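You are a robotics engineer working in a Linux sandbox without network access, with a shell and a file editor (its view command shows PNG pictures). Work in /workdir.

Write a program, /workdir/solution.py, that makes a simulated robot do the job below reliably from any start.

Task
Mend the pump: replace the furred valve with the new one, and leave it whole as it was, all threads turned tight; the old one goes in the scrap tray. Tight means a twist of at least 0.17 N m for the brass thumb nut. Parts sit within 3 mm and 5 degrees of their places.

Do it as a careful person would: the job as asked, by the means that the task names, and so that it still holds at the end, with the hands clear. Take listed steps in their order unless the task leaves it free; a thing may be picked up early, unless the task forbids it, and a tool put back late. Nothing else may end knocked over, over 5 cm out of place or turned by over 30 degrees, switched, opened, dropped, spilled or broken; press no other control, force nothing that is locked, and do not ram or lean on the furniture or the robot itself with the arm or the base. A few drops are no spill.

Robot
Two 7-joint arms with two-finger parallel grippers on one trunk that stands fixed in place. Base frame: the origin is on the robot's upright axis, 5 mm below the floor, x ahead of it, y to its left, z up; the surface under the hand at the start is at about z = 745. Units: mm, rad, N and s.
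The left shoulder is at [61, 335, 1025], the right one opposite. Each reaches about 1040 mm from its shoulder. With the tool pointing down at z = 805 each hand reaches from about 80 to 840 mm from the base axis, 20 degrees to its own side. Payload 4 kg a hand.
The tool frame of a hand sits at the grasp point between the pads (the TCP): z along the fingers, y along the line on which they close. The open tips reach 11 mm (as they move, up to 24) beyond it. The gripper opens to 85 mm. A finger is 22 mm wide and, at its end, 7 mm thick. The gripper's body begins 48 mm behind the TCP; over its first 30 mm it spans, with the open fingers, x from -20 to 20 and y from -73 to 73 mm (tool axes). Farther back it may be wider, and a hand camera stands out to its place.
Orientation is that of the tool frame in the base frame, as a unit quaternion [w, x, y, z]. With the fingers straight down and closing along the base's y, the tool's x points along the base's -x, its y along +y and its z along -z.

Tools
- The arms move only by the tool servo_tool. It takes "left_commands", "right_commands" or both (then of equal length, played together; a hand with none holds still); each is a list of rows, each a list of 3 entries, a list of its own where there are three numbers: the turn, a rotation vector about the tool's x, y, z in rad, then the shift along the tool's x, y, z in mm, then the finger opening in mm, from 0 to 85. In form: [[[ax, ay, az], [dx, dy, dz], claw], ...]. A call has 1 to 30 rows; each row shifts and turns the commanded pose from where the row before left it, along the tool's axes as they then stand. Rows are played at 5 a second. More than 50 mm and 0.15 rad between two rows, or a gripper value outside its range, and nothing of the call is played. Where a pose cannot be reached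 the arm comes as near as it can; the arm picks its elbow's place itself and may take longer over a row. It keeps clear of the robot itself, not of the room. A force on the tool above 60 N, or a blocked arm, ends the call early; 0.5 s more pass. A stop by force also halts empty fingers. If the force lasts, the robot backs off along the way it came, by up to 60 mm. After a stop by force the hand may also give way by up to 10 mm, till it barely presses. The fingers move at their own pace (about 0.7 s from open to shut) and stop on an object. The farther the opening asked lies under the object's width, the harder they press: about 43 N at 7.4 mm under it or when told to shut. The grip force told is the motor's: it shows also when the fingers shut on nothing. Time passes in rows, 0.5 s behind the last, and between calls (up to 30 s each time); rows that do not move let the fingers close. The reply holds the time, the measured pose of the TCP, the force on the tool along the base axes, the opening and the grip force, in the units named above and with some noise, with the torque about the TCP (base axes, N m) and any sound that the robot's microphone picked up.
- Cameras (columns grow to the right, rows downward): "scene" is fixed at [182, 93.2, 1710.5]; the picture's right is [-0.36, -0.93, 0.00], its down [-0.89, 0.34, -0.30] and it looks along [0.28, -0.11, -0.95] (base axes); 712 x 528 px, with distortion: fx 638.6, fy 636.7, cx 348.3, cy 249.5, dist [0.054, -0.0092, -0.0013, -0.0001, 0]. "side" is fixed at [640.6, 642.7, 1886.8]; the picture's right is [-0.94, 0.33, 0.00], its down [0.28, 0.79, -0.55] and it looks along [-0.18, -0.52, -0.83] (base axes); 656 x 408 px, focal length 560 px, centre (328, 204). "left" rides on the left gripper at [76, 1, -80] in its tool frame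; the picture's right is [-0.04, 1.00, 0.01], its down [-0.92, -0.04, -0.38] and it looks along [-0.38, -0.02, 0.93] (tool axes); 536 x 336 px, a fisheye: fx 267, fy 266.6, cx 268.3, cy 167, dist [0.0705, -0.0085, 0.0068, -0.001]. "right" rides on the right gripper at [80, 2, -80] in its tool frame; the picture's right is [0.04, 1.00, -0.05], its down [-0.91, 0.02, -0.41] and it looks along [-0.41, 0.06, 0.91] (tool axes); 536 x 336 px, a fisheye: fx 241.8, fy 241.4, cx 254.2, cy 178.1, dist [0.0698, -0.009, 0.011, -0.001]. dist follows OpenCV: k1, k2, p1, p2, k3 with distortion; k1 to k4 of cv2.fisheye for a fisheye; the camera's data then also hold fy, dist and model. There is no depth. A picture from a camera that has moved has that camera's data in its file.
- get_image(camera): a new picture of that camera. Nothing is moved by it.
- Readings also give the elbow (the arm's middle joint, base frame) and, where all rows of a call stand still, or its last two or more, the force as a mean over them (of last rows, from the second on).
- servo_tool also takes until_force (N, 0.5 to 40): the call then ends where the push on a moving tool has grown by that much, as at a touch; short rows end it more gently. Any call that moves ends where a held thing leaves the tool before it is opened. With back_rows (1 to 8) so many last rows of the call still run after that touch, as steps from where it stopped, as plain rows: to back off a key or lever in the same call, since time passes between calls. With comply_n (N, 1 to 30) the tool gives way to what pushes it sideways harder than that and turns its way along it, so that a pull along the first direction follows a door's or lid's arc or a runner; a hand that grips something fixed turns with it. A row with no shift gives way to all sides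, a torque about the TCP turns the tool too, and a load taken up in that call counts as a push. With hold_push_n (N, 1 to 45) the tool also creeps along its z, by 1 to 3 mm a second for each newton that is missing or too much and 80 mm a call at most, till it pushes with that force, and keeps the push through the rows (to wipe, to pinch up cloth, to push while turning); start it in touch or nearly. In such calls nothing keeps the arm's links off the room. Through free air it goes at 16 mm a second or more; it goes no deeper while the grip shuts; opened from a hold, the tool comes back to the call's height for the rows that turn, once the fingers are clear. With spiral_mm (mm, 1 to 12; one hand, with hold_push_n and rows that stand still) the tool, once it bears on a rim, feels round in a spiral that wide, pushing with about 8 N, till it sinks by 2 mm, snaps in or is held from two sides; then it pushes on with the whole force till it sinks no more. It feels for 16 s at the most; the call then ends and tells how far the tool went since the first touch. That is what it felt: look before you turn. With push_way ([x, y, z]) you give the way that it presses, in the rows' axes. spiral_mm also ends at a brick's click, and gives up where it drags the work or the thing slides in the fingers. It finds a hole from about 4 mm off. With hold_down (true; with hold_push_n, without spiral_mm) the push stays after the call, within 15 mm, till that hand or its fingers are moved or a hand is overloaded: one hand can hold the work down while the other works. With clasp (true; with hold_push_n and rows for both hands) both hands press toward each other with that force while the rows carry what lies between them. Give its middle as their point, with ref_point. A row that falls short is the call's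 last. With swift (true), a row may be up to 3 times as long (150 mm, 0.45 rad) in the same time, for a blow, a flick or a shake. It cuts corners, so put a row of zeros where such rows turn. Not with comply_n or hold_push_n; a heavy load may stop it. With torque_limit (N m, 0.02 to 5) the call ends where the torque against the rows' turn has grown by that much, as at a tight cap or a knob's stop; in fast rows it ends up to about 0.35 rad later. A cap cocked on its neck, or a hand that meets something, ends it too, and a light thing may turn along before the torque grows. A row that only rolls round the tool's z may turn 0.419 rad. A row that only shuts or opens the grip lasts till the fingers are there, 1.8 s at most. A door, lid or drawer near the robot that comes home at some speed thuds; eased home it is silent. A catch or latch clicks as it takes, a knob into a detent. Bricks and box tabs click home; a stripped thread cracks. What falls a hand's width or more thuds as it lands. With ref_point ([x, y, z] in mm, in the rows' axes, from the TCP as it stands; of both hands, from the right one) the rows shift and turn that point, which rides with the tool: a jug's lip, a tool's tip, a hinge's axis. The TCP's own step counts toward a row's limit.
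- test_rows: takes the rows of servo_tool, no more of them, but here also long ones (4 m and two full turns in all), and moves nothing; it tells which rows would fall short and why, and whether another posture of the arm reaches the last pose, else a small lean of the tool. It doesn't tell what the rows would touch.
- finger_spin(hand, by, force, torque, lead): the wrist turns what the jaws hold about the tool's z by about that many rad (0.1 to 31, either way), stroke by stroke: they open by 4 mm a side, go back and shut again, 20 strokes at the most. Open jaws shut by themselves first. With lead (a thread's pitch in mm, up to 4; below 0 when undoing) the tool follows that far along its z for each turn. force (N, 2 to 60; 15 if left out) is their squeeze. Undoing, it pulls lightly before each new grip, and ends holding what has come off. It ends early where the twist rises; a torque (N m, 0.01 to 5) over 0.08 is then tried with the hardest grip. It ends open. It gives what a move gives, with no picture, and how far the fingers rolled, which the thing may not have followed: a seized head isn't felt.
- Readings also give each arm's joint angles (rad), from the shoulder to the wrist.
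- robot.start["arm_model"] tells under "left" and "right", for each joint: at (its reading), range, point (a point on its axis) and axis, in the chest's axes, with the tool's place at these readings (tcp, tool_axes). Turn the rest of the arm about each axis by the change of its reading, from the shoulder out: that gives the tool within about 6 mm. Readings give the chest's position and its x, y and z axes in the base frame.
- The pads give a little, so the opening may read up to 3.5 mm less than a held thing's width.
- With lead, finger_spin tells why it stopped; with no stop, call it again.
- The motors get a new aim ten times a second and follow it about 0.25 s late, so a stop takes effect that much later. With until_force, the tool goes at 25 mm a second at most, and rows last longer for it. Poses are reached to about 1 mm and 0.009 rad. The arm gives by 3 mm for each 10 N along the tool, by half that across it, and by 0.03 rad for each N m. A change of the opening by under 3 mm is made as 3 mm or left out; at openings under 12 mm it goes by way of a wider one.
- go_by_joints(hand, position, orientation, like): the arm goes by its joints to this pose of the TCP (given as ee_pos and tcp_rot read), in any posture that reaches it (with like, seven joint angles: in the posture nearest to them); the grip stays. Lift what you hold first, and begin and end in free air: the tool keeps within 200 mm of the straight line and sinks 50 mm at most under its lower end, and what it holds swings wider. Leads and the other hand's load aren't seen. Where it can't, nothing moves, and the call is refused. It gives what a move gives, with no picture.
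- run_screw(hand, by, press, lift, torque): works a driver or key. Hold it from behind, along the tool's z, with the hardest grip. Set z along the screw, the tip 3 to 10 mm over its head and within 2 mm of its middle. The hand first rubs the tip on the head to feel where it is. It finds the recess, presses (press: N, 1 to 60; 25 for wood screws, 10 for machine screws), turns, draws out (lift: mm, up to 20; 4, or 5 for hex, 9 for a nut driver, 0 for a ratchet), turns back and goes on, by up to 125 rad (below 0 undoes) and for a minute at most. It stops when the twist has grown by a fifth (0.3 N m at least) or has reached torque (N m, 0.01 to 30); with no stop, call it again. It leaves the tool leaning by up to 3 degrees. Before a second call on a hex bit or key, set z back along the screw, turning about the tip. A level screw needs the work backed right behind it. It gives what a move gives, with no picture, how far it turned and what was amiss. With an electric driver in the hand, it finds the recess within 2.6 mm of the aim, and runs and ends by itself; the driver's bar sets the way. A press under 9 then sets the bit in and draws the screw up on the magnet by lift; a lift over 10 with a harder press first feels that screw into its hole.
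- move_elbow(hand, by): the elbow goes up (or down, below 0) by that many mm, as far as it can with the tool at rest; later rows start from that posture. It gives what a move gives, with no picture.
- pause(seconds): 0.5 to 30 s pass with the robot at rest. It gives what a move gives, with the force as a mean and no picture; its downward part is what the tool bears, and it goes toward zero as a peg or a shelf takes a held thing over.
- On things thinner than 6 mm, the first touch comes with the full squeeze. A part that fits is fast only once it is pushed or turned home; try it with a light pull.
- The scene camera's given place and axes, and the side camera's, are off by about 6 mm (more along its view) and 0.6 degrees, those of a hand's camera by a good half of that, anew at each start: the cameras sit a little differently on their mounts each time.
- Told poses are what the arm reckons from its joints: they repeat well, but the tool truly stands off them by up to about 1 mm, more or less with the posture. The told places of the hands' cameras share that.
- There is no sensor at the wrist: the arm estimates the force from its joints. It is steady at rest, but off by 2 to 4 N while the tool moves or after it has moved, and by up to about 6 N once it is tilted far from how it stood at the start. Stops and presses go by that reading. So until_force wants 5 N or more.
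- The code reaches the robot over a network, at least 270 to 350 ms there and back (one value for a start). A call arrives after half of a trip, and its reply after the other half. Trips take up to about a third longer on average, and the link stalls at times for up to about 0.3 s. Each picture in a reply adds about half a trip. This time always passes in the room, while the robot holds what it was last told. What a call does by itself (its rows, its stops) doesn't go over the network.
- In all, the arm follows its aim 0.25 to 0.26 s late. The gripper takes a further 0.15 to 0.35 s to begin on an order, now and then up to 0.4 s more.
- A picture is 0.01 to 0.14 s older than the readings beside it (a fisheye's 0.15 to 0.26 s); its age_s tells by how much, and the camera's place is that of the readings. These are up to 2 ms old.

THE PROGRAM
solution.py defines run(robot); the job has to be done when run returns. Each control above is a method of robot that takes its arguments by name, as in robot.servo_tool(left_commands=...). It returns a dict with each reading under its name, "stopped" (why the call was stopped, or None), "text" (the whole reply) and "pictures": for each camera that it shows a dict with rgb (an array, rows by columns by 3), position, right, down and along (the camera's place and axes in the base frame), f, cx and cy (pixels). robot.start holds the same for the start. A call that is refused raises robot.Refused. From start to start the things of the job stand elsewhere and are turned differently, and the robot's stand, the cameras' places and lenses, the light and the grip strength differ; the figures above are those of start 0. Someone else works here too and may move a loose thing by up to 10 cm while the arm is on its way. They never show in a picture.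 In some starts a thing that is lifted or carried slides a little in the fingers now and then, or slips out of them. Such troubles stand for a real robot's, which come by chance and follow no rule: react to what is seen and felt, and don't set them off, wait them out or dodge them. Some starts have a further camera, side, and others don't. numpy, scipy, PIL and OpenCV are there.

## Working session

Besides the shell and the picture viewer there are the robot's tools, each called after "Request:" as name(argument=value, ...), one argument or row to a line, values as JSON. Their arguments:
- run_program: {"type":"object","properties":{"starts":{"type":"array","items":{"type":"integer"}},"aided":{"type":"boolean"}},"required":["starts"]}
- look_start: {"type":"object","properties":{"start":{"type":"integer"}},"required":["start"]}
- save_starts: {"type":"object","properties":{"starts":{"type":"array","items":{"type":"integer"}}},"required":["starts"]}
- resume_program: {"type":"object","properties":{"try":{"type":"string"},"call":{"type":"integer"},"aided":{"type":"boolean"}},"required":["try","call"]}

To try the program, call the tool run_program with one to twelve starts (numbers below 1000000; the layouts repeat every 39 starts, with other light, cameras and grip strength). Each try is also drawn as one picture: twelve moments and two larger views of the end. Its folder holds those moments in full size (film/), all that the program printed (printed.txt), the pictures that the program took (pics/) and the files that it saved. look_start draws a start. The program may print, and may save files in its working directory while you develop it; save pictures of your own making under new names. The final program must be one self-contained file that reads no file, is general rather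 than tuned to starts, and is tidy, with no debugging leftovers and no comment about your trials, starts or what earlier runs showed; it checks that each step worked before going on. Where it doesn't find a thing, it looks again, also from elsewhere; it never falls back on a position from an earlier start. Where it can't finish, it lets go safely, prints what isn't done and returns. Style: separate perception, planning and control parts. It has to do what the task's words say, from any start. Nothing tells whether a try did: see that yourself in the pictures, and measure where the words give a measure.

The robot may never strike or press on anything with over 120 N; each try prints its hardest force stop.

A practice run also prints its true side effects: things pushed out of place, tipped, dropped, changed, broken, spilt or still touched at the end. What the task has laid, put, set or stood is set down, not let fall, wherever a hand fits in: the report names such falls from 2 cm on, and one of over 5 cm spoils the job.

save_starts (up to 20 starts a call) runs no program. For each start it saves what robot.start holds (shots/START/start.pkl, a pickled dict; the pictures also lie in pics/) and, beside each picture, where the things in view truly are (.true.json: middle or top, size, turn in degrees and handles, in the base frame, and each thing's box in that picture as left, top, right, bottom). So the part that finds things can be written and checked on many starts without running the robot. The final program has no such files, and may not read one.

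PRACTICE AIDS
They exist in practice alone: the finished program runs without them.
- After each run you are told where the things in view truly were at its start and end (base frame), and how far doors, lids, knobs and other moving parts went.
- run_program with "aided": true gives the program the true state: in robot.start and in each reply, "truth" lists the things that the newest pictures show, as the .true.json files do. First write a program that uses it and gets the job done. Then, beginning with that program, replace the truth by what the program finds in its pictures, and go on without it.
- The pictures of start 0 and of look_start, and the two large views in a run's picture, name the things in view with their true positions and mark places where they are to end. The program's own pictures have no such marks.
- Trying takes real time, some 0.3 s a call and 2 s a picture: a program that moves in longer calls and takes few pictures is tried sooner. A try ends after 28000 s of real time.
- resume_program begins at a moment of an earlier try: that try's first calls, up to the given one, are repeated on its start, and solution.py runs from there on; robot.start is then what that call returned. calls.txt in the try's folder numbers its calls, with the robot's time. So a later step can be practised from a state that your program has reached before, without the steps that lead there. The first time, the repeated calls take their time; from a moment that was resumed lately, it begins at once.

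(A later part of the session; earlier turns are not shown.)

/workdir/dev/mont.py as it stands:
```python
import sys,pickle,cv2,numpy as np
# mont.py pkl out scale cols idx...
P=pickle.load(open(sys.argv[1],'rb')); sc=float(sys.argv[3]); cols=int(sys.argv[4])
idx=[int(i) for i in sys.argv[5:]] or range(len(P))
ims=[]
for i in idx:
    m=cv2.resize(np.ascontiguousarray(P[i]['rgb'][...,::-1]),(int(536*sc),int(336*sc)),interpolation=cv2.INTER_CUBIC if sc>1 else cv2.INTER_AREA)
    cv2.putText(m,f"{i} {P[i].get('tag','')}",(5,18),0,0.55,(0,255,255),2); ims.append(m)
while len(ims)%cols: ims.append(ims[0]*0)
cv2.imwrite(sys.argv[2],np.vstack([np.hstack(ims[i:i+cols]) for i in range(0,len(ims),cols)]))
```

```bash
cd /workdir; cat > dev/arm0.py <<'E'
import math, time, pickle
import cv2
import numpy as np
from scipy.spatial.transform import Rotation
np.set_printoptions(precision=2, suppress=True, linewidth=200)
UP=np.array([0.,0.,1.])
TIP=24.0; WRIST=309.5+TIP; STRETCH=727.0
POINT_DOWN=np.diag([-1.,1.,-1.])
def turn(v): return Rotation.from_rotvec(v).as_matrix()
def wrap(a): return (a+math.pi)%(2*math.pi)-math.pi
class Arm:
    def __init__(s,robot,side):
        s.robot=robot; s.side=side; s.sign=1 if side=='left' else -1
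        s.shoulder=np.array([60.,330.*s.sign,1024.7]); s.pics=[]
        s.reply=robot.start; s.opening=min(85.,s.read('gripper_width'))
        if s.read('grasp_force')>10: s.opening=0
        s.sync()
    def read(s,k): return s.reply[s.side+'_'+k]
    @property
    def axes(s):
        w,x,y,z=s.read('tcp_rot'); return Rotation.from_quat([x,y,z,w]).as_matrix()
    @property
    def tip(s): return np.array(s.read('ee_pos'))+TIP*s.axes[:,2]
    @property
    def width(s): return s.read('gripper_width')
    @property
    def force(s): return np.array(s.read('ft_force'))
    def mid(s,p): return math.atan2(p[1]-s.shoulder[1],p[0]-s.shoulder[0])+s.sign*math.pi
    @property
    def yaw(s):
        m=s.axes@POINT_DOWN; a=math.atan2(m[1,0]-m[0,1],m[0,0]+m[1,1])
        g=s.mid(s.tip)-s.sign*s.read('joint angles')[6]
        return g+wrap(a-g)
    def sync(s,gain=1.0):
        p,R=np.array(s.read('ee_pos')),s.axes
        if gain>=1: s.aim,s.aimR=p,R; s.goal=s.tip; s.goal_yaw=s.yaw
        else:
            s.aim=s.aim+gain*(p-s.aim); s.aimR=s.aimR@turn(gain*Rotation.from_matrix(s.aimR.T@R).as_rotvec())
    def lean(s,p):
        d=np.asarray(p)-s.shoulder; h=math.hypot(d[0],d[1]); r=math.hypot(h,d[2])
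        c=(r*r+WRIST**2-STRETCH**2)/(2*r*WRIST)
        return max(0.,math.pi/2+math.atan2(d[2],h)-math.acos(np.clip(c,-1,1)))
    def pose(s,p,yaw):
        d=np.asarray(p)-s.shoulder; ax=np.cross(d,UP); ax/=np.linalg.norm(ax)
        R=turn(ax*s.lean(p))@turn(UP*yaw)@POINT_DOWN
        return p-TIP*R[:,2],R
    def go(s,*legs,loaded=False,**opt):
        rows=[];p,yaw,w=s.goal,s.goal_yaw,s.opening
        for leg in legs:
            q=np.array(leg.get('to',p),float)+UP*leg.get('up',0); y=leg.get('yaw',yaw); w=leg.get('opening',w)
            n=max(leg.get('rows',1),math.ceil(np.linalg.norm(q-p)/leg.get('step',40)),math.ceil(abs(y-yaw)/leg.get('roll',0.14)))
            rows+=[(p+(q-p)*k/n,yaw+(y-yaw)*k/n,w,np.linalg.norm(q-p)+abs(y-yaw)>0) for k in range(1,n+1)]
            p,yaw=q,y
        for i in range(0,len(rows),30):
            cmd=[]
            for p,yaw,w,moves in rows[i:i+30]:
                a,R=s.pose(p,yaw) if moves else (s.aim,s.aimR)
                cmd.append([np.round(Rotation.from_matrix(s.aimR.T@R).as_rotvec(),6).tolist(),np.round(s.aimR.T@(a-s.aim),4).tolist(),float(w)])
                s.aim,s.aimR,s.goal,s.goal_yaw,s.opening=a,R,p,yaw,w
            s.reply=s.robot.servo_tool(**{s.side+'_commands':cmd},**opt)
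            if s.reply['stopped']: s.sync(); break
            if not loaded: s.sync(0.35 if np.linalg.norm(s.aim-s.read('ee_pos'))<1.3 else 0.99)
        return s.reply['stopped']
    def show(s,tag):
        print(tag,'t',s.reply['clock'],'tip',s.tip,'err',s.tip-s.goal,'yaw %.1f'%np.degrees(s.yaw),'F',s.force,'Tz',s.read('torque')[2],'w',s.width,'gf',s.read('grasp_force'),[l for l in s.reply['text'].split('\n') if not l.startswith(('left_','right_','chest','clock','left joints','right joints'))] or '')
    def pic(s,tag='',cam=None):
        cam=cam or s.side
        r=s.robot.get_image(camera=cam); P=r['pictures'][cam]
        P['tip']=s.tip;P['R']=s.axes;P['tag']=tag;P['cam']=cam;P['truth']=r.get('truth'); P['w']=s.width; P['q']=s.read('joint angles')
        s.pics.append(P); pickle.dump(s.pics,open(s.side+'_pics.pkl','wb'))
        return P
def things(rep,name): return [t for t in rep['truth'] if t['name']==name]
E
cat > dev/e6.py <<'E'
def undo(A,c):
    mid=A.mid(c); H=2.8
    p=c+UP*2.2
    A.go(dict(to=[*A.goal[:2],max(A.goal[2],905)]),dict(to=[c[0],c[1],905],yaw=mid-H,opening=34),dict(to=p,step=12)); A.show('at')
    for i in range(14):
        p=p+UP*(2*H/6.283)
        A.go(dict(opening=0),dict(to=p,yaw=mid+H,roll=0.4),dict(up=4,step=4),dict(rows=1),loaded=True); A.show('pull')
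        if A.tip[2]>p[2]+2.7 and A.force[2]>-5: break
        A.go(dict(to=p),dict(opening=32),dict(yaw=mid-H,roll=0.4)); A.show('back')
    A.pic('off')
def run(robot):
    t0=time.time()
    L=Arm(robot,'left'); R=Arm(robot,'right')
    nuts=[np.array(t['centre']) for t in things(robot.start,'brass thumb nut')]
    R.go(dict(to=[380,-420,1080],yaw=R.mid([380,-420])+2.0)); R.show('park')
    for rv in ([0,0,0.4],[0.02,0,0.4],[0.05,0,0.3]):
        try: print(rv,robot.test_rows(left_commands=[[rv,[40,0,0],50]])['text'])
        except robot.Refused as e: print(rv,e)
    for n,spot in zip(nuts,([380,140],[330,110],[330,60])):
        c=np.array([n[0],n[1],850.3]); undo(L,c)
        L.go(dict(up=10,step=10),dict(to=[c[0],c[1],900]),dict(to=[*spot,900],yaw=L.mid(spot)+2.2),dict(to=[*spot,755])); L.show('over'); L.pic('over')
        L.go(dict(to=[*spot,742],step=2),until_force=5); L.show('down')
        L.go(dict(opening=40),dict(up=30)); L.pic('parked'); print(time.time()-t0)
    ax=np.array([444.7,16.5])
    L.go(dict(to=[*L.goal[:2],900]),dict(to=[*ax,900],yaw=np.radians(177),opening=45)); L.pic('head')
    L.go(dict(yaw=np.radians(-3),roll=0.3)); L.pic('head')
    L.go(dict(to=[*ax,858],step=15)); L.pic('head'); L.show('head')
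    L.go(dict(opening=0),loaded=True); L.show('grip')
    L.go(dict(up=4,step=2),dict(rows=2)); L.show('lift');
    L.go(dict(up=45,step=5),dict(rows=2)); L.show('lift'); L.pic('lifted')
    R.go(dict(to=[445,-230,960],yaw=R.mid([445,-200])-1.9));R.show('R'); R.pic('side')
    L.go(dict(to=[310,-50,907]),dict(to=[310,-50,785]));
    L.go(dict(to=[310,-50,755],step=2),until_force=5); L.show('down')
    L.go(dict(opening=45),dict(up=40)); L.pic('parked')
    L.go(dict(to=[*L.goal[:2],900]),dict(to=[*ax,885],opening=60)); P=L.pic('open'); print(P['truth'])
    L.go(dict(to=[*ax,870],yaw=np.radians(90),roll=0.3)); L.pic('open')
    L.go(dict(to=[ax[0]-50,ax[1],880],yaw=np.radians(180))); L.pic('open'); L.pic(cam='scene')
    print(time.time()-t0)
E
cat dev/arm0.py dev/e6.py > solution.py
```

```text
(no output)
```

Request:
run_program(
  starts=[0],
  aided=true,
)

```text
start 0: the program crashed; ended at 376 s after 91 calls; force stops 0; side effects: none; picture: runs/009_start0/film.png
truly, at the start (base frame, mm): valve middle [534.0, 131.0, 757.0], turned 55.0 degrees; pump head middle [454.0, 16.0, 859.0], turned -93.0 degrees; brass thumb nut middle [493.0, 14.0, 858.0], turned -93.0 degrees; brass thumb nut middle [417.0, 56.0, 858.0], turned -93.0 degrees; brass thumb nut middle [413.0, -20.0, 858.0], turned -93.0 degrees; pump scrap top [435.0, -149.0, 749.0], turned -77.0 degrees; spacer tube middle [341.0, -281.0, 793.0], turned -83.0 degrees; scrap tray middle [435.0, -149.0, 757.0], turned -77.0 degrees; spacer tube middle [347.0, -330.0, 793.0], turned -83.0 degrees; spacer tube middle [353.0, -379.0, 793.0], turned -83.0 degrees; spacer holder middle [347.0, -330.0, 758.0], turned -83.0 degrees; sealing washer middle [284.0, -320.0, 749.0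], turned -80.0 degrees; vent dome middle [561.0, -373.0, 764.0], turned -111.0 degrees
truly, at the end (base frame, mm): valve middle [534.0, 131.0, 757.0], turned 55.0 degrees; pump head middle [319.0, -50.0, 767.0], turned -93.0 degrees; brass thumb nut middle [380.0, 139.0, 752.0], turned -74.0 degrees; brass thumb nut middle [330.0, 110.0, 752.0], turned -83.0 degrees; brass thumb nut middle [331.0, 60.0, 752.0], turned -90.0 degrees; furred valve middle [445.0, 16.0, 843.0], turned -93.0 degrees; pump scrap top [435.0, -149.0, 749.0], turned -77.0 degrees; spacer tube middle [341.0, -281.0, 793.0], turned -83.0 degrees; scrap tray middle [435.0, -149.0, 757.0], turned -77.0 degrees; spacer tube middle [347.0, -330.0, 793.0], turned -83.0 degrees; spacer tube middle [353.0, -379.0, 793.0], turned -83.0 degrees; spacer holder middle [347.0, -330.0, 758.0], turned -83.0 degrees; vent dome middle [561.0, -373.0, 764.0], turned -111.0 degrees; sealing washer middle [284.0, -320.0, 749.0], turned -80.0 degrees; sealing washer middle [350.0, -454.0, 749.0], turned -68.0 degrees; sealing washer middle [271.0, -434.0, 749.0], turned -59.0 degrees
me': 'brass thumb nut', 'centre': [331.0, 60.0, 752.0], 'size': [24.0, 24.0, 14.0], 'yaw': -90.0, 'tilt': 0, 'foot_top_z': [745.0, 760.0]}, {'name': 'furred valve', 'centre': [445.0, 16.0, 843.0], 'size': [54.0, 54.0, 23.0], 'yaw': -93.0, 'tilt': 0, 'foot_top_z': [831.0, 854.0]}, {'name': 'pump scrap', 'top': [435.0, -149.0, 749.0], 'size': [89.0, 115.0], 'yaw': -77.0}, {'name': 'spacer tube', 'centre': [341.0, -281.0, 793.0], 'size': [14.0, 14.0, 72.0], 'yaw': -83.0, 'tilt': 0, 'foot_top_z': [757.0, 829.0]}, {'name': 'scrap tray', 'centre': [435.0, -149.0, 757.0], 'size': [95.0, 121.0, 24.0], 'yaw': -77.0, 'tilt': 0, 'foot_top_z':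 [745.0, 769.0]}, {'name': 'spacer tube', 'centre': [347.0, -330.0, 793.0], 'size': [14.0, 14.0, 72.0], 'yaw': -83.0, 'tilt': 0, 'foot_top_z': [757.0, 829.0]}, {'name': 'spacer tube', 'centre': [353.0, -379.0, 793.0], 'size': [14.0, 14.0, 72.0], 'yaw': -83.0, 'tilt': 0, 'foot_top_z': [757.0, 829.0]}, {'name': 'spacer holder', 'centre': [347.0, -330.0, 758.0], 'size': [148.0, 43.0, 26.0], 'yaw': -83.0, 'tilt': 0, 'foot_top_z': [745.0, 771.0]}, {'name': 'vent dome', 'centre': [561.0, -373.0, 764.0], 'size': [172.0, 172.0, 38.0], 'yaw': -111.0, 'tilt': 0, 'foot_top_z': [745.0, 783.0]}, {'name': 'sealing washer', 'centre': [284.0, -320.0, 749.0], 'size': [19.0, 19.0, 8.0], 'yaw': -80.0, 'tilt': 0, 'foot_top_z': [745.0, 753.0]}, {'name': 'sealing washer', 'centre': [350.0, -454.0, 749.0], 'size': [19.0, 19.0, 8.0], 'yaw': -68.0, 'tilt': 0, 'foot_top_z': [745.0, 753.0]}, {'name': 'sealing washer', 'centre': [271.0, -434.0, 749.0], 'size': [19.0, 19.0, 8.0], 'yaw': -59.0, 'tilt': 0, 'foot_top_z': [745.0, 753.0]}]
Traceback (most recent call last):
  File "solution.py", line 108, in run
    L.go(dict(to=[*ax,870],yaw=np.radians(90),roll=0.3)); L.pic('open')
    ~~~~^^^^^^^^^^^^^^^^^^^^^^^^^^^^^^^^^^^^^^^^^^^^^^^^
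  File "solution.py", line 60, in go
    s.reply=s.robot.servo_tool(**{s.side+'_commands':cmd},**opt)
            ~~~~~~~~~~~~~~~~~~^^^^^^^^^^^^^^^^^^^^^^^^^^^^^^^^^^
Refused: row 1 steps farther than a row can; nothing moved
```

```bash
cd /workdir; D=$(ls -d runs/* | tail -1); echo $D; grep -v ^back $D/printed.txt | cut -c1-170 | head -42
```

```text
runs/009_start0
park t 3.0 tip [ 380.2  -420.06 1080.  ] err [ 0.2  -0.06  0.  ] yaw -81.1 F [-1.1 -0.8 -0.4] Tz 0.12 w 85.2 gf 0.0 
[0, 0, 0.4] every row is in reach
[0.02, 0, 0.4] every row is in reach
[0.05, 0, 0.3] every row is in reach
at t 7.6 tip [493.05  13.81 852.5 ] err [ 0.05 -0.19  0.  ] yaw -16.4 F [ 0.3 -0.9 -0.7] Tz 0.19 w 34.0 gf 0.2 
pull t 14.3 tip [493.1  13.7 853.4] err [ 0.1  -0.3  -3.99] yaw 304.5 F [  0.4  -0.5 -12.4] Tz 0.11 w 23.2 gf 43.2 
pull t 26.6 tip [493.1   14.01 854.6 ] err [ 0.1   0.01 -3.68] yaw 304.9 F [ 3.4  2.7 -7.8] Tz -0.13 w 24.0 gf 42.9 
pull t 39.5 tip [492.24  14.99 855.2 ] err [-0.76  0.99 -3.97] yaw 304.7 F [  3.2   3.3 -10.4] Tz -0.01 w 24.0 gf 42.8 
pull t 52.0 tip [492.42  14.65 856.1 ] err [-0.58  0.65 -3.96] yaw 304.7 F [ 1.2  1.5 -6.8] Tz 0.04 w 23.2 gf 42.4 
pull t 64.8 tip [492.16  15.03 856.6 ] err [-0.84  1.03 -4.36] yaw 305.0 F [ 1.8  2.5 -9.2] Tz -0.1 w 24.0 gf 42.6 
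pull t 77.8 tip [492.4   14.81 857.5 ] err [-0.6   0.81 -4.35] yaw 304.8 F [ 3.5  2.6 -8.6] Tz -0.13 w 24.0 gf 43.3 
pull t 90.5 tip [492.6   14.61 859.  ] err [-0.4   0.61 -3.74] yaw 304.5 F [ 4.1  3.  -9.4] Tz 0.01 w 23.6 gf 43.3 
pull t 103.0 tip [492.36  13.82 864.  ] err [-0.64 -0.18  0.37] yaw 304.1 F [ 0.5 -0.3 -1.1] Tz -0.08 w 23.6 gf 42.9 
over t 107.2 tip [380.66 140.07 756.4 ] err [0.66 0.07 1.4 ] yaw 275.2 F [-0.8  0.1 -2.2] Tz 0.01 w 23.6 gf 43.1 
down t 109.8 tip [379.4 139.5 748.3] err [0. 0. 0.] yaw 275.6 F [-0.3  0.5 -0.8] Tz 0.0 w 23.6 gf 42.3 ["stopped in row 6 (left hand): the force on the tool changed by as
90.74606204032898
at t 123.7 tip [415.91  56.45 852.3 ] err [-1.09  0.45 -0.2 ] yaw -17.9 F [ 0.3  0.2 -1.2] Tz 0.14 w 34.4 gf 0.0 
pull t 130.4 tip [416.27  56.32 853.7 ] err [-0.73  0.32 -3.69] yaw 303.0 F [ -2.1   1.6 -11.1] Tz -0.02 w 23.2 gf 42.8 
pull t 142.8 tip [416.68  56.06 854.9 ] err [-0.32  0.06 -3.38] yaw 303.0 F [  1.5  -0.5 -12.5] Tz -0.01 w 24.0 gf 42.9 
pull t 154.9 tip [416.9   55.61 856.3 ] err [-0.1  -0.39 -2.87] yaw 303.1 F [  0.3  -0.8 -10.3] Tz 0.09 w 24.0 gf 42.8 
pull t 167.0 tip [416.7   55.71 856.  ] err [-0.3  -0.29 -4.06] yaw 303.5 F [ 3.7  0.7 -9.3] Tz -0.06 w 23.6 gf 42.8 
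pull t 179.2 tip [416.58  55.96 857.4 ] err [-0.42 -0.04 -3.56] yaw 303.2 F [  2.4   0.6 -12.8] Tz 0.0 w 24.0 gf 42.9 
pull t 191.2 tip [416.24  56.18 858.4 ] err [-0.76  0.18 -3.45] yaw 303.3 F [  1.6   0.2 -13.5] Tz 0.08 w 24.0 gf 42.9 
pull t 203.4 tip [416.75  56.09 859.3 ] err [-0.25  0.09 -3.44] yaw 303.3 F [  1.4   0.2 -12.1] Tz 0.05 w 23.6 gf 43.0 
pull t 215.6 tip [416.7   56.81 863.2 ] err [-0.3   0.81 -0.43] yaw 303.2 F [ 0.5  0.2 -1.4] Tz -0.01 w 23.6 gf 42.9 
over t 219.9 tip [329.64 110.01 755.3 ] err [-0.36  0.01  0.3 ] yaw 267.1 F [-1.1  0.6 -1.4] Tz 0.0 w 23.6 gf 43.1 
down t 222.6 tip [330.34 110.11 747.9 ] err [0. 0. 0.] yaw 267.1 F [-0.9  0.8 -0.9] Tz 0.0 w 23.6 gf 42.6 ["stopped in row 7 (left hand): the force on the tool changed by
179.96792674064636
at t 236.3 tip [412.81 -19.65 852.5 ] err [-0.19  0.35  0.  ] yaw -25.2 F [ 0.2  0.2 -1.2] Tz 0.08 w 34.4 gf 0.0 
pull t 243.4 tip [412.78 -20.05 854.  ] err [-0.22 -0.05 -3.39] yaw 295.5 F [  0.9  -0.3 -12.8] Tz 0.09 w 23.2 gf 42.4 
pull t 255.7 tip [412.88 -20.15 855.5 ] err [-0.12 -0.15 -2.78] yaw 295.8 F [ 4.9 -1.  -7.7] Tz 0.02 w 24.0 gf 43.0 
pull t 268.4 tip [412.58 -18.88 855.6 ] err [-0.42  1.12 -3.57] yaw 295.9 F [  3.1   2.6 -10.6] Tz 0.08 w 24.0 gf 42.7 
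pull t 280.9 tip [412.86 -19.67 856.7 ] err [-0.14  0.33 -3.37] yaw 296.1 F [ 1.6 -0.1 -8.5] Tz 0.1 w 23.6 gf 42.7 
pull t 293.6 tip [412.74 -19.71 856.8 ] err [-0.26  0.29 -4.16] yaw 296.0 F [  2.   -1.6 -11.4] Tz 0.13 w 23.6 gf 42.8 
pull t 306.3 tip [412.76 -19.67 857.6 ] err [-0.24  0.33 -4.25] yaw 296.0 F [ 2.6 -1.3 -9.5] Tz -0.01 w 24.0 gf 42.5 
pull t 318.9 tip [412.79 -19.63 859.  ] err [-0.21  0.37 -3.74] yaw 296.4 F [  3.5  -0.2 -13.8] Tz 0.04 w 23.6 gf 42.9 
pull t 331.6 tip [413.04 -19.71 864.2 ] err [0.04 0.29 0.57] yaw 295.9 F [-0.8 -0.8 -1.6] Tz 0.05 w 24.0 gf 42.7 
over t 335.9 tip [328.34  58.97 756.  ] err [-1.66 -1.03  1.  ] yaw 261.2 F [ 0.1 -0.6 -1.7] Tz 0.02 w 24.0 gf 42.8 
down t 338.6 tip [330.4   60.34 747.9 ] err [0. 0. 0.] yaw 261.3 F [ 0.1 -0.7 -0.9] Tz 0.07 w 24.0 gf 42.5 ["stopped in row 7 (left hand): the force on the tool changed b
271.91063117980957
head t 351.1 tip [445.3   16.95 858.1 ] err [0.6  0.45 0.1 ] yaw -2.9 F [ 0.7  0.8 -1.5] Tz 0.08 w 44.8 gf 0.0 
grip t 353.8 tip [445.4   16.95 858.2 ] err [0.7  0.45 0.2 ] yaw -2.7 F [ 0.5  0.8 -1.4] Tz 0.08 w 26.8 gf 42.8 
```

```bash
cd /workdir; D=runs/009_start0; grep -v ^back $D/printed.txt | cut -c1-170 | sed -n 43,46p; python3 dev/mont.py $D/left_pics.pkl dev/a.png 1.7 2 0 8 9 12 13 14; tail -14 $D/calls.txt | tr '\n' ';'
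```

```text
lift t 355.4 tip [445.3   16.65 861.1 ] err [ 0.6   0.15 -0.9 ] yaw -2.7 F [ 0.5  0.6 -2.7] Tz -0.05 w 26.8 gf 43.1 
lift t 358.4 tip [444.9   15.85 906.8 ] err [ 0.2  -0.65 -0.2 ] yaw -2.7 F [ 0.1 -0.5 -1.5] Tz -0.05 w 26.8 gf 42.5 
R t 364.6 tip [ 444.23 -230.1   959.3 ] err [-0.77 -0.1  -0.7 ] yaw -270.2 F [-1.6 -1.4  0.8] Tz 0.14 w 85.2 gf 0.0 
down t 370.9 tip [310.05 -50.15 766.4 ] err [0. 0. 0.] yaw -3.2 F [-1.2  0.3  0.5] Tz 0.1 w 26.8 gf 42.9 ["stopped in row 12 (left hand): the force on the tool changed by
77 351.1 s servo_tool;78 351.4 s get_image;79 353.8 s servo_tool;80 355.4 s servo_tool;81 358.4 s servo_tool;82 358.8 s get_image;83 364.6 s servo_tool;84 364.9 s get_image;85 367.7 s servo_tool;86 370.9 s servo_tool;87 372.7 s servo_tool;88 373.1 s get_image;89 375.5 s servo_tool;90 375.8 s get_image;
```

View /workdir/dev/a.png

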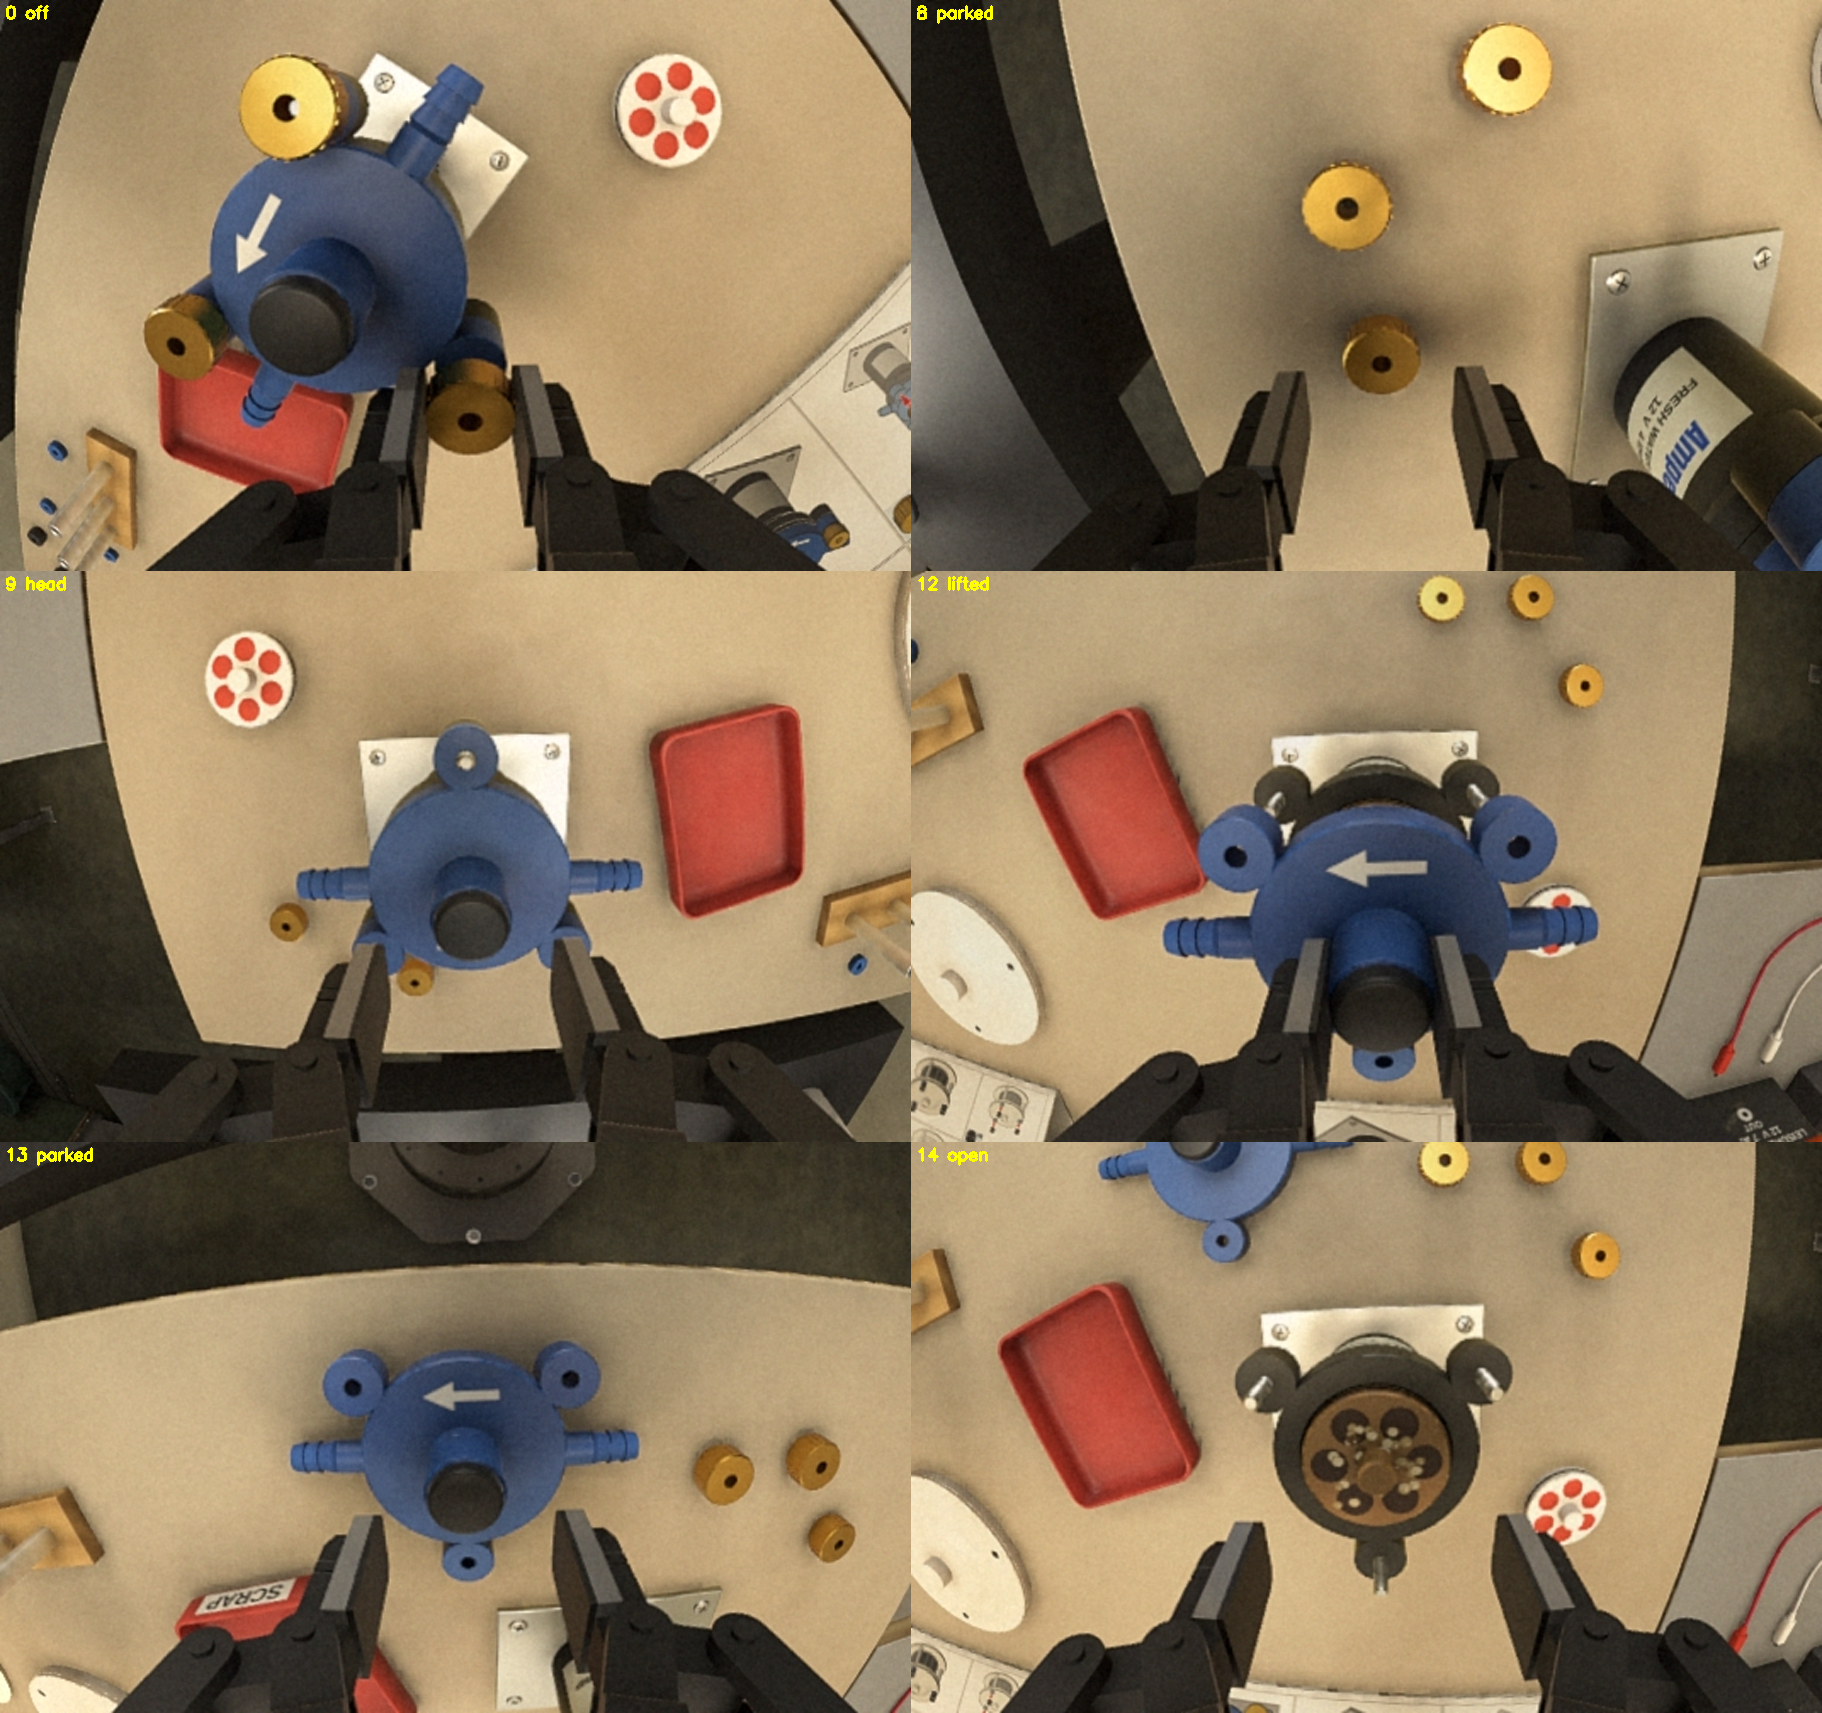

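```bash
cd /workdir; cat > dev/e7.py <<'E'
def T(P,n): print('   ',n,[(t['centre'],t['yaw'],t['tilt']) for t in things(P,n)])
def run(robot):
    t0=time.time()
    L=Arm(robot,'left'); R=Arm(robot,'right')
    R.go(dict(to=[380,-420,1080]))
    for rv,d in (([0,0,0.3],[2,0,0]),([0,0,-0.3],[-5,0,0]),([0,0,0.3],[10,0,0]),([0,0,-0.3],[0,0,-10]),([0.01,0,0.3],[0,0,0]),([-0.03,0,-0.3],[0,0,0]),([0,0,0.3],[1,0,0])):
        try: robot.servo_tool(right_commands=[[rv,d,50]]); print(rv,d,'ok')
        except robot.Refused as e: print(rv,d,e)
    ax=np.array([444.9,16.4]); v=np.array([534,131.]); tray=[435,-149]
    L.go(dict(to=[*ax,870],opening=0)); L.go(dict(to=[*ax,845],step=2),until_force=5); L.show('stem top')
    L.go(dict(up=5),dict(opening=26)); L.go(dict(to=[*ax,830],step=2),until_force=5); L.show('disc top'); L.pic('disc')
    L.go(dict(up=2.5),dict(opening=0),loaded=True); L.show('grip'); L.pic('grip')
    L.go(dict(up=3,step=1),dict(rows=2)); L.show('lift')
    L.go(dict(up=10,step=3),dict(up=30)); L.show('lift'); L.pic('lifted')
    L.go(dict(to=[*tray,890]),dict(to=[*tray,775])); L.go(dict(to=[*tray,750],step=2),until_force=5); L.show('in tray')
    L.go(dict(opening=26),dict(up=50)); P=L.pic('tray'); T(P,'furred valve')
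    L.go(dict(to=[*tray,890]),dict(to=[ax[0]+30,ax[1],875],opening=85)); L.pic('seat')
    L.go(dict(to=[*ax,890],opening=26),dict(to=[*v,890],yaw=np.radians(235)),dict(to=[*v,790])); L.pic('new')
    L.go(dict(to=[*v,745],step=3),until_force=5); L.show('disc top')
    L.go(dict(up=2.5),dict(opening=0),loaded=True); L.show('grip'); L.pic('grip')
    L.go(dict(to=[*v,890]),dict(to=[*ax,890],yaw=np.radians(207)),dict(to=[*ax,856])); L.pic('over')
    for d in ([0,0],[1,0],[0,-1],[-2,0],[0,2],[3,0],[0,0]):
        L.go(dict(to=[*L.goal[:2],854],step=5),dict(to=[*(ax+d),854])); L.go(dict(to=[*(ax+d),835],step=2),until_force=8); L.show(str(d))
    L.go(dict(opening=26),dict(up=30)); P=L.pic('set'); T(P,'valve')
    h=[310,-50.1]
    L.go(dict(to=[*ax,900]),dict(to=[*h,900],yaw=np.radians(-3),opening=45),dict(to=[*h,800]),dict(to=[*h,766],step=10),dict(opening=0),loaded=True)
    L.go(dict(to=[*h,900]),dict(to=[*ax,900]),dict(to=[*ax,888]));L.pic('head over')
    for d in ([0,0],[1,0],[0,-1],[-1,0],[0,1],[-2,0],[0,2],[0,0]):
        L.go(dict(to=[*L.goal[:2],886],step=5),dict(to=[*(ax+d),886])); L.go(dict(to=[*(ax+d),850],step=2),until_force=8); L.show(str(d))
    if L.tip[2]<860: L.go(dict(opening=45),dict(up=35))
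    P=L.pic('set'); T(P,'pump head')
    print(time.time()-t0)
E
sed -i "s/print(tag,'t',s.reply\['clock'\],'tip',s.tip,'err',s.tip-s.goal,/print(tag,'t',s.reply['clock'],'tip',s.tip,/; s/\[l for l in s.reply\['text'\]/[l[:70] for l in s.reply['text']/" dev/arm0.py
cat dev/arm0.py dev/e7.py > solution.py
```

```text
(no output)
```

Request:
resume_program(
  try="009_start0",
  call=89,
  aided=true,
)

```text
start 0: the program ran to its end; ended at 524 s after 70 calls; force stops 0; side effects: none; picture: runs/010_start0/film.png
truly, at the start (base frame, mm): valve middle [534.0, 131.0, 757.0], turned 55.0 degrees; pump head middle [454.0, 16.0, 859.0], turned -93.0 degrees; brass thumb nut middle [493.0, 14.0, 858.0], turned -93.0 degrees; brass thumb nut middle [417.0, 56.0, 858.0], turned -93.0 degrees; brass thumb nut middle [413.0, -20.0, 858.0], turned -93.0 degrees; pump scrap top [435.0, -149.0, 749.0], turned -77.0 degrees; spacer tube middle [341.0, -281.0, 793.0], turned -83.0 degrees; scrap tray middle [435.0, -149.0, 757.0], turned -77.0 degrees; spacer tube middle [347.0, -330.0, 793.0], turned -83.0 degrees; spacer tube middle [353.0, -379.0, 793.0], turned -83.0 degrees; spacer holder middle [347.0, -330.0, 758.0], turned -83.0 degrees; sealing washer middle [284.0, -320.0, 749.0], turned -80.0 degrees; vent dome middle [561.0, -373.0, 764.0], turned -111.0 degrees
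truly, at the end (base frame, mm): valve middle [445.0, 16.0, 843.0], turned 26.0 degrees; pump head middle [454.0, 16.0, 859.0], turned -93.0 degrees; brass thumb nut middle [380.0, 139.0, 752.0], turned -74.0 degrees; brass thumb nut middle [330.0, 110.0, 752.0], turned -83.0 degrees; brass thumb nut middle [331.0, 60.0, 752.0], turned -90.0 degrees; furred valve middle [435.0, -149.0, 760.0], turned -93.0 degrees; pump scrap top [435.0, -149.0, 749.0], turned -77.0 degrees; scrap tray middle [435.0, -149.0, 757.0], turned -77.0 degrees; spacer tube middle [353.0, -379.0, 793.0], turned -83.0 degrees; spacer tube middle [347.0, -330.0, 793.0], turned -83.0 degrees; spacer tube middle [341.0, -281.0, 793.0], turned -83.0 degrees; sealing washer middle [350.0, -454.0, 749.0], turned -68.0 degrees; leaflet middle [801.0, -28.0, 869.0], turned -101.0 degrees; spacer holder middle [347.0, -330.0, 758.0], turned -83.0 degrees; sealing washer middle [271.0, -434.0, 749.0], turned -59.0 degrees; sealing washer middle [284.0, -320.0, 749.0], turned -80.0 degrees
l changed by as much']
[1, 0] t 435.5 tip [445.44  16.44 844.4 ] yaw 207.1 F [ 0.3 -0.3 -0.5] Tz 0.03 w 13.6 gf 43.1 ['stopped in row 9 (left hand): the force on the tool changed by as much']
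[0, -1] t 439.6 tip [445.05  15.89 844.6 ] yaw 207.1 F [ 0.2  0.5 -0.9] Tz 0.06 w 13.6 gf 42.5 ['stopped in row 9 (left hand): the force on the tool changed by as much']
[-2, 0] t 443.5 tip [444.55  16.41 844.4 ] yaw 207.1 F [ 2.  -0.7 -1.3] Tz -0.04 w 13.6 gf 42.4 ['stopped in row 9 (left hand): the force on the tool changed by as much']
[0, 2] t 447.7 tip [444.78  16.9  844.4 ] yaw 207.0 F [-0.6 -3.4 -0.2] Tz 0.13 w 13.6 gf 42.7 ['stopped in row 9 (left hand): the force on the tool changed by as much']
[3, 0] t 451.1 tip [448.26  15.64 849.7 ] yaw 207.1 F [-0.5  0.2 -0.9] Tz 0.11 w 13.6 gf 42.7 ['stopped in row 6 (left hand): the force on the tool changed by as much']
[0, 0] t 454.9 tip [444.81  16.65 844.1 ] yaw 207.0 F [-0.2 -0.2  0.7] Tz 0.06 w 13.6 gf 42.7 ['stopped in row 9 (left hand): the force on the tool changed by as much']
    valve [([445.0, 17.0, 843.0], 26.0, 0)]
[0, 0] t 475.5 tip [445.05  16.2  858.  ] yaw -3.2 F [-0.5  0.3  0.3] Tz 0.05 w 26.8 gf 43.0 ['stopped in row 18 (left hand): the force on the tool changed by as muc']
[1, 0] t 482.0 tip [445.85  16.05 858.2 ] yaw -3.2 F [-0.1  0.5 -0.1] Tz -0.04 w 26.8 gf 42.7 ['stopped in row 17 (left hand): the force on the tool changed by as muc']
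[0, -1] t 488.5 tip [445.24  15.7  858.3 ] yaw -3.2 F [-0.2  0.7 -0.8] Tz 0.05 w 26.8 gf 42.8 ['stopped in row 17 (left hand): the force on the tool changed by as muc']
[-1, 0] t 494.9 tip [444.55  16.25 858.  ] yaw -3.1 F [ 2.9 -0.4  1.4] Tz 0.02 w 26.8 gf 42.5 ['stopped in row 17 (left hand): the force on the tool changed by as muc']
[0, 1] t 501.6 tip [444.6   16.55 858.  ] yaw -3.1 F [ 1.1  0.  -0.6] Tz 0.18 w 26.8 gf 42.8 ['stopped in row 18 (left hand): the force on the tool changed by as muc']
[-2, 0] t 508.1 tip [444.54  16.65 858.  ] yaw -3.1 F [ 3.1 -1.4 -1.8] Tz 0.16 w 26.8 gf 43.0 ['stopped in row 17 (left hand): the force on the tool changed by as muc']
[0, 2] t 514.7 tip [445.25  16.7  857.8 ] yaw -3.1 F [-1.5 -1.  -1. ] Tz 0.03 w 26.8 gf 43.2 ['stopped in row 18 (left hand): the force on the tool changed by as muc']
[0, 0] t 521.3 tip [445.05  16.8  857.8 ] yaw -3.1 F [-0.3 -0.2  1.1] Tz 0.19 w 26.8 gf 43.0 ['stopped in row 17 (left hand): the force on the tool changed by as muc']
    pump head [([454.0, 16.0, 859.0], -93.0, 0)]
108.43612122535706
```

```bash
cd /workdir; D=$(ls -d runs/* | tail -1); echo $D; cat $D/printed.txt | cut -c1-125 | head -42;  python3 dev/mont.py $D/left_pics.pkl dev/a.png 1.7 2 2 3 4 7 8 9; tail -2 $D/calls.txt
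```

```text
runs/010_start0
[0, 0, 0.3] [2, 0, 0] row 1 steps farther than a row can; nothing moved
[0, 0, -0.3] [-5, 0, 0] row 1 steps farther than a row can; nothing moved
[0, 0, 0.3] [10, 0, 0] row 1 steps farther than a row can; nothing moved
[0, 0, -0.3] [0, 0, -10] row 1 steps farther than a row can; nothing moved
[0.01, 0, 0.3] [0, 0, 0] ok
[-0.03, 0, -0.3] [0, 0, 0] ok
[0, 0, 0.3] [1, 0, 0] ok
stem top t 387.6 tip [445.1  16.6 854.2] yaw -3.1 F [ 0.  -0.7 -1. ] Tz 0.01 w 0.0 gf 32.8 ['stopped in row 11 (left hand): t
disc top t 392.3 tip [444.6  16.3 842.5] yaw -3.2 F [ 0.4 -0.5 -0.8] Tz -0.01 w 26.0 gf 0.1 ['stopped in row 11 (left hand): 
grip t 394.7 tip [444.65  16.5  844.8 ] yaw -3.2 F [ 0.3 -0.4 -1.3] Tz -0.03 w 13.6 gf 43.3 
lift t 397.0 tip [444.35  16.5  847.9 ] yaw -3.1 F [ 0.2  0.  -1.5] Tz -0.01 w 13.6 gf 42.4 
lift t 398.9 tip [445.15  16.8  888.8 ] yaw -3.1 F [ 0.4 -0.1 -0.9] Tz 0.03 w 13.6 gf 42.9 
in tray t 404.3 tip [ 435.15 -148.3   762.6 ] yaw -3.1 F [-0.9  0.1 -0.7] Tz -0.1 w 13.6 gf 42.7 ['stopped in row 8 (left han
    furred valve [([435.0, -149.0, 760.0], -93.0, 0)]
disc top t 422.0 tip [534.46 130.88 756.3 ] yaw 235.0 F [-1.   0.  -0.2] Tz 0.11 w 26.0 gf 0.0 ['stopped in row 14 (left hand
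grip t 423.9 tip [534.07 131.14 758.8 ] yaw 235.0 F [-0.9 -0.2 -1.2] Tz 0.1 w 13.6 gf 42.9 
[0, 0] t 431.4 tip [444.59  16.55 844.4 ] yaw 207.1 F [0.4 0.8 0.7] Tz -0.04 w 13.6 gf 43.1 ['stopped in row 9 (left hand): t
[1, 0] t 435.5 tip [445.44  16.44 844.4 ] yaw 207.1 F [ 0.3 -0.3 -0.5] Tz 0.03 w 13.6 gf 43.1 ['stopped in row 9 (left hand):
[0, -1] t 439.6 tip [445.05  15.89 844.6 ] yaw 207.1 F [ 0.2  0.5 -0.9] Tz 0.06 w 13.6 gf 42.5 ['stopped in row 9 (left hand)
[-2, 0] t 443.5 tip [444.55  16.41 844.4 ] yaw 207.1 F [ 2.  -0.7 -1.3] Tz -0.04 w 13.6 gf 42.4 ['stopped in row 9 (left hand
[0, 2] t 447.7 tip [444.78  16.9  844.4 ] yaw 207.0 F [-0.6 -3.4 -0.2] Tz 0.13 w 13.6 gf 42.7 ['stopped in row 9 (left hand):
[3, 0] t 451.1 tip [448.26  15.64 849.7 ] yaw 207.1 F [-0.5  0.2 -0.9] Tz 0.11 w 13.6 gf 42.7 ['stopped in row 6 (left hand):
[0, 0] t 454.9 tip [444.81  16.65 844.1 ] yaw 207.0 F [-0.2 -0.2  0.7] Tz 0.06 w 13.6 gf 42.7 ['stopped in row 9 (left hand):
    valve [([445.0, 17.0, 843.0], 26.0, 0)]
[0, 0] t 475.5 tip [445.05  16.2  858.  ] yaw -3.2 F [-0.5  0.3  0.3] Tz 0.05 w 26.8 gf 43.0 ['stopped in row 18 (left hand):
[1, 0] t 482.0 tip [445.85  16.05 858.2 ] yaw -3.2 F [-0.1  0.5 -0.1] Tz -0.04 w 26.8 gf 42.7 ['stopped in row 17 (left hand)
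[0, -1] t 488.5 tip [445.24  15.7  858.3 ] yaw -3.2 F [-0.2  0.7 -0.8] Tz 0.05 w 26.8 gf 42.8 ['stopped in row 17 (left hand)
[-1, 0] t 494.9 tip [444.55  16.25 858.  ] yaw -3.1 F [ 2.9 -0.4  1.4] Tz 0.02 w 26.8 gf 42.5 ['stopped in row 17 (left hand)
[0, 1] t 501.6 tip [444.6   16.55 858.  ] yaw -3.1 F [ 1.1  0.  -0.6] Tz 0.18 w 26.8 gf 42.8 ['stopped in row 18 (left hand):
[-2, 0] t 508.1 tip [444.54  16.65 858.  ] yaw -3.1 F [ 3.1 -1.4 -1.8] Tz 0.16 w 26.8 gf 43.0 ['stopped in row 17 (left hand)
[0, 2] t 514.7 tip [445.25  16.7  857.8 ] yaw -3.1 F [-1.5 -1.  -1. ] Tz 0.03 w 26.8 gf 43.2 ['stopped in row 18 (left hand):
[0, 0] t 521.3 tip [445.05  16.8  857.8 ] yaw -3.1 F [-0.3 -0.2  1.1] Tz 0.19 w 26.8 gf 43.0 ['stopped in row 17 (left hand):
    pump head [([454.0, 16.0, 859.0], -93.0, 0)]
108.43612122535706
154 523.0 s servo_tool
155 523.3 s get_image
```

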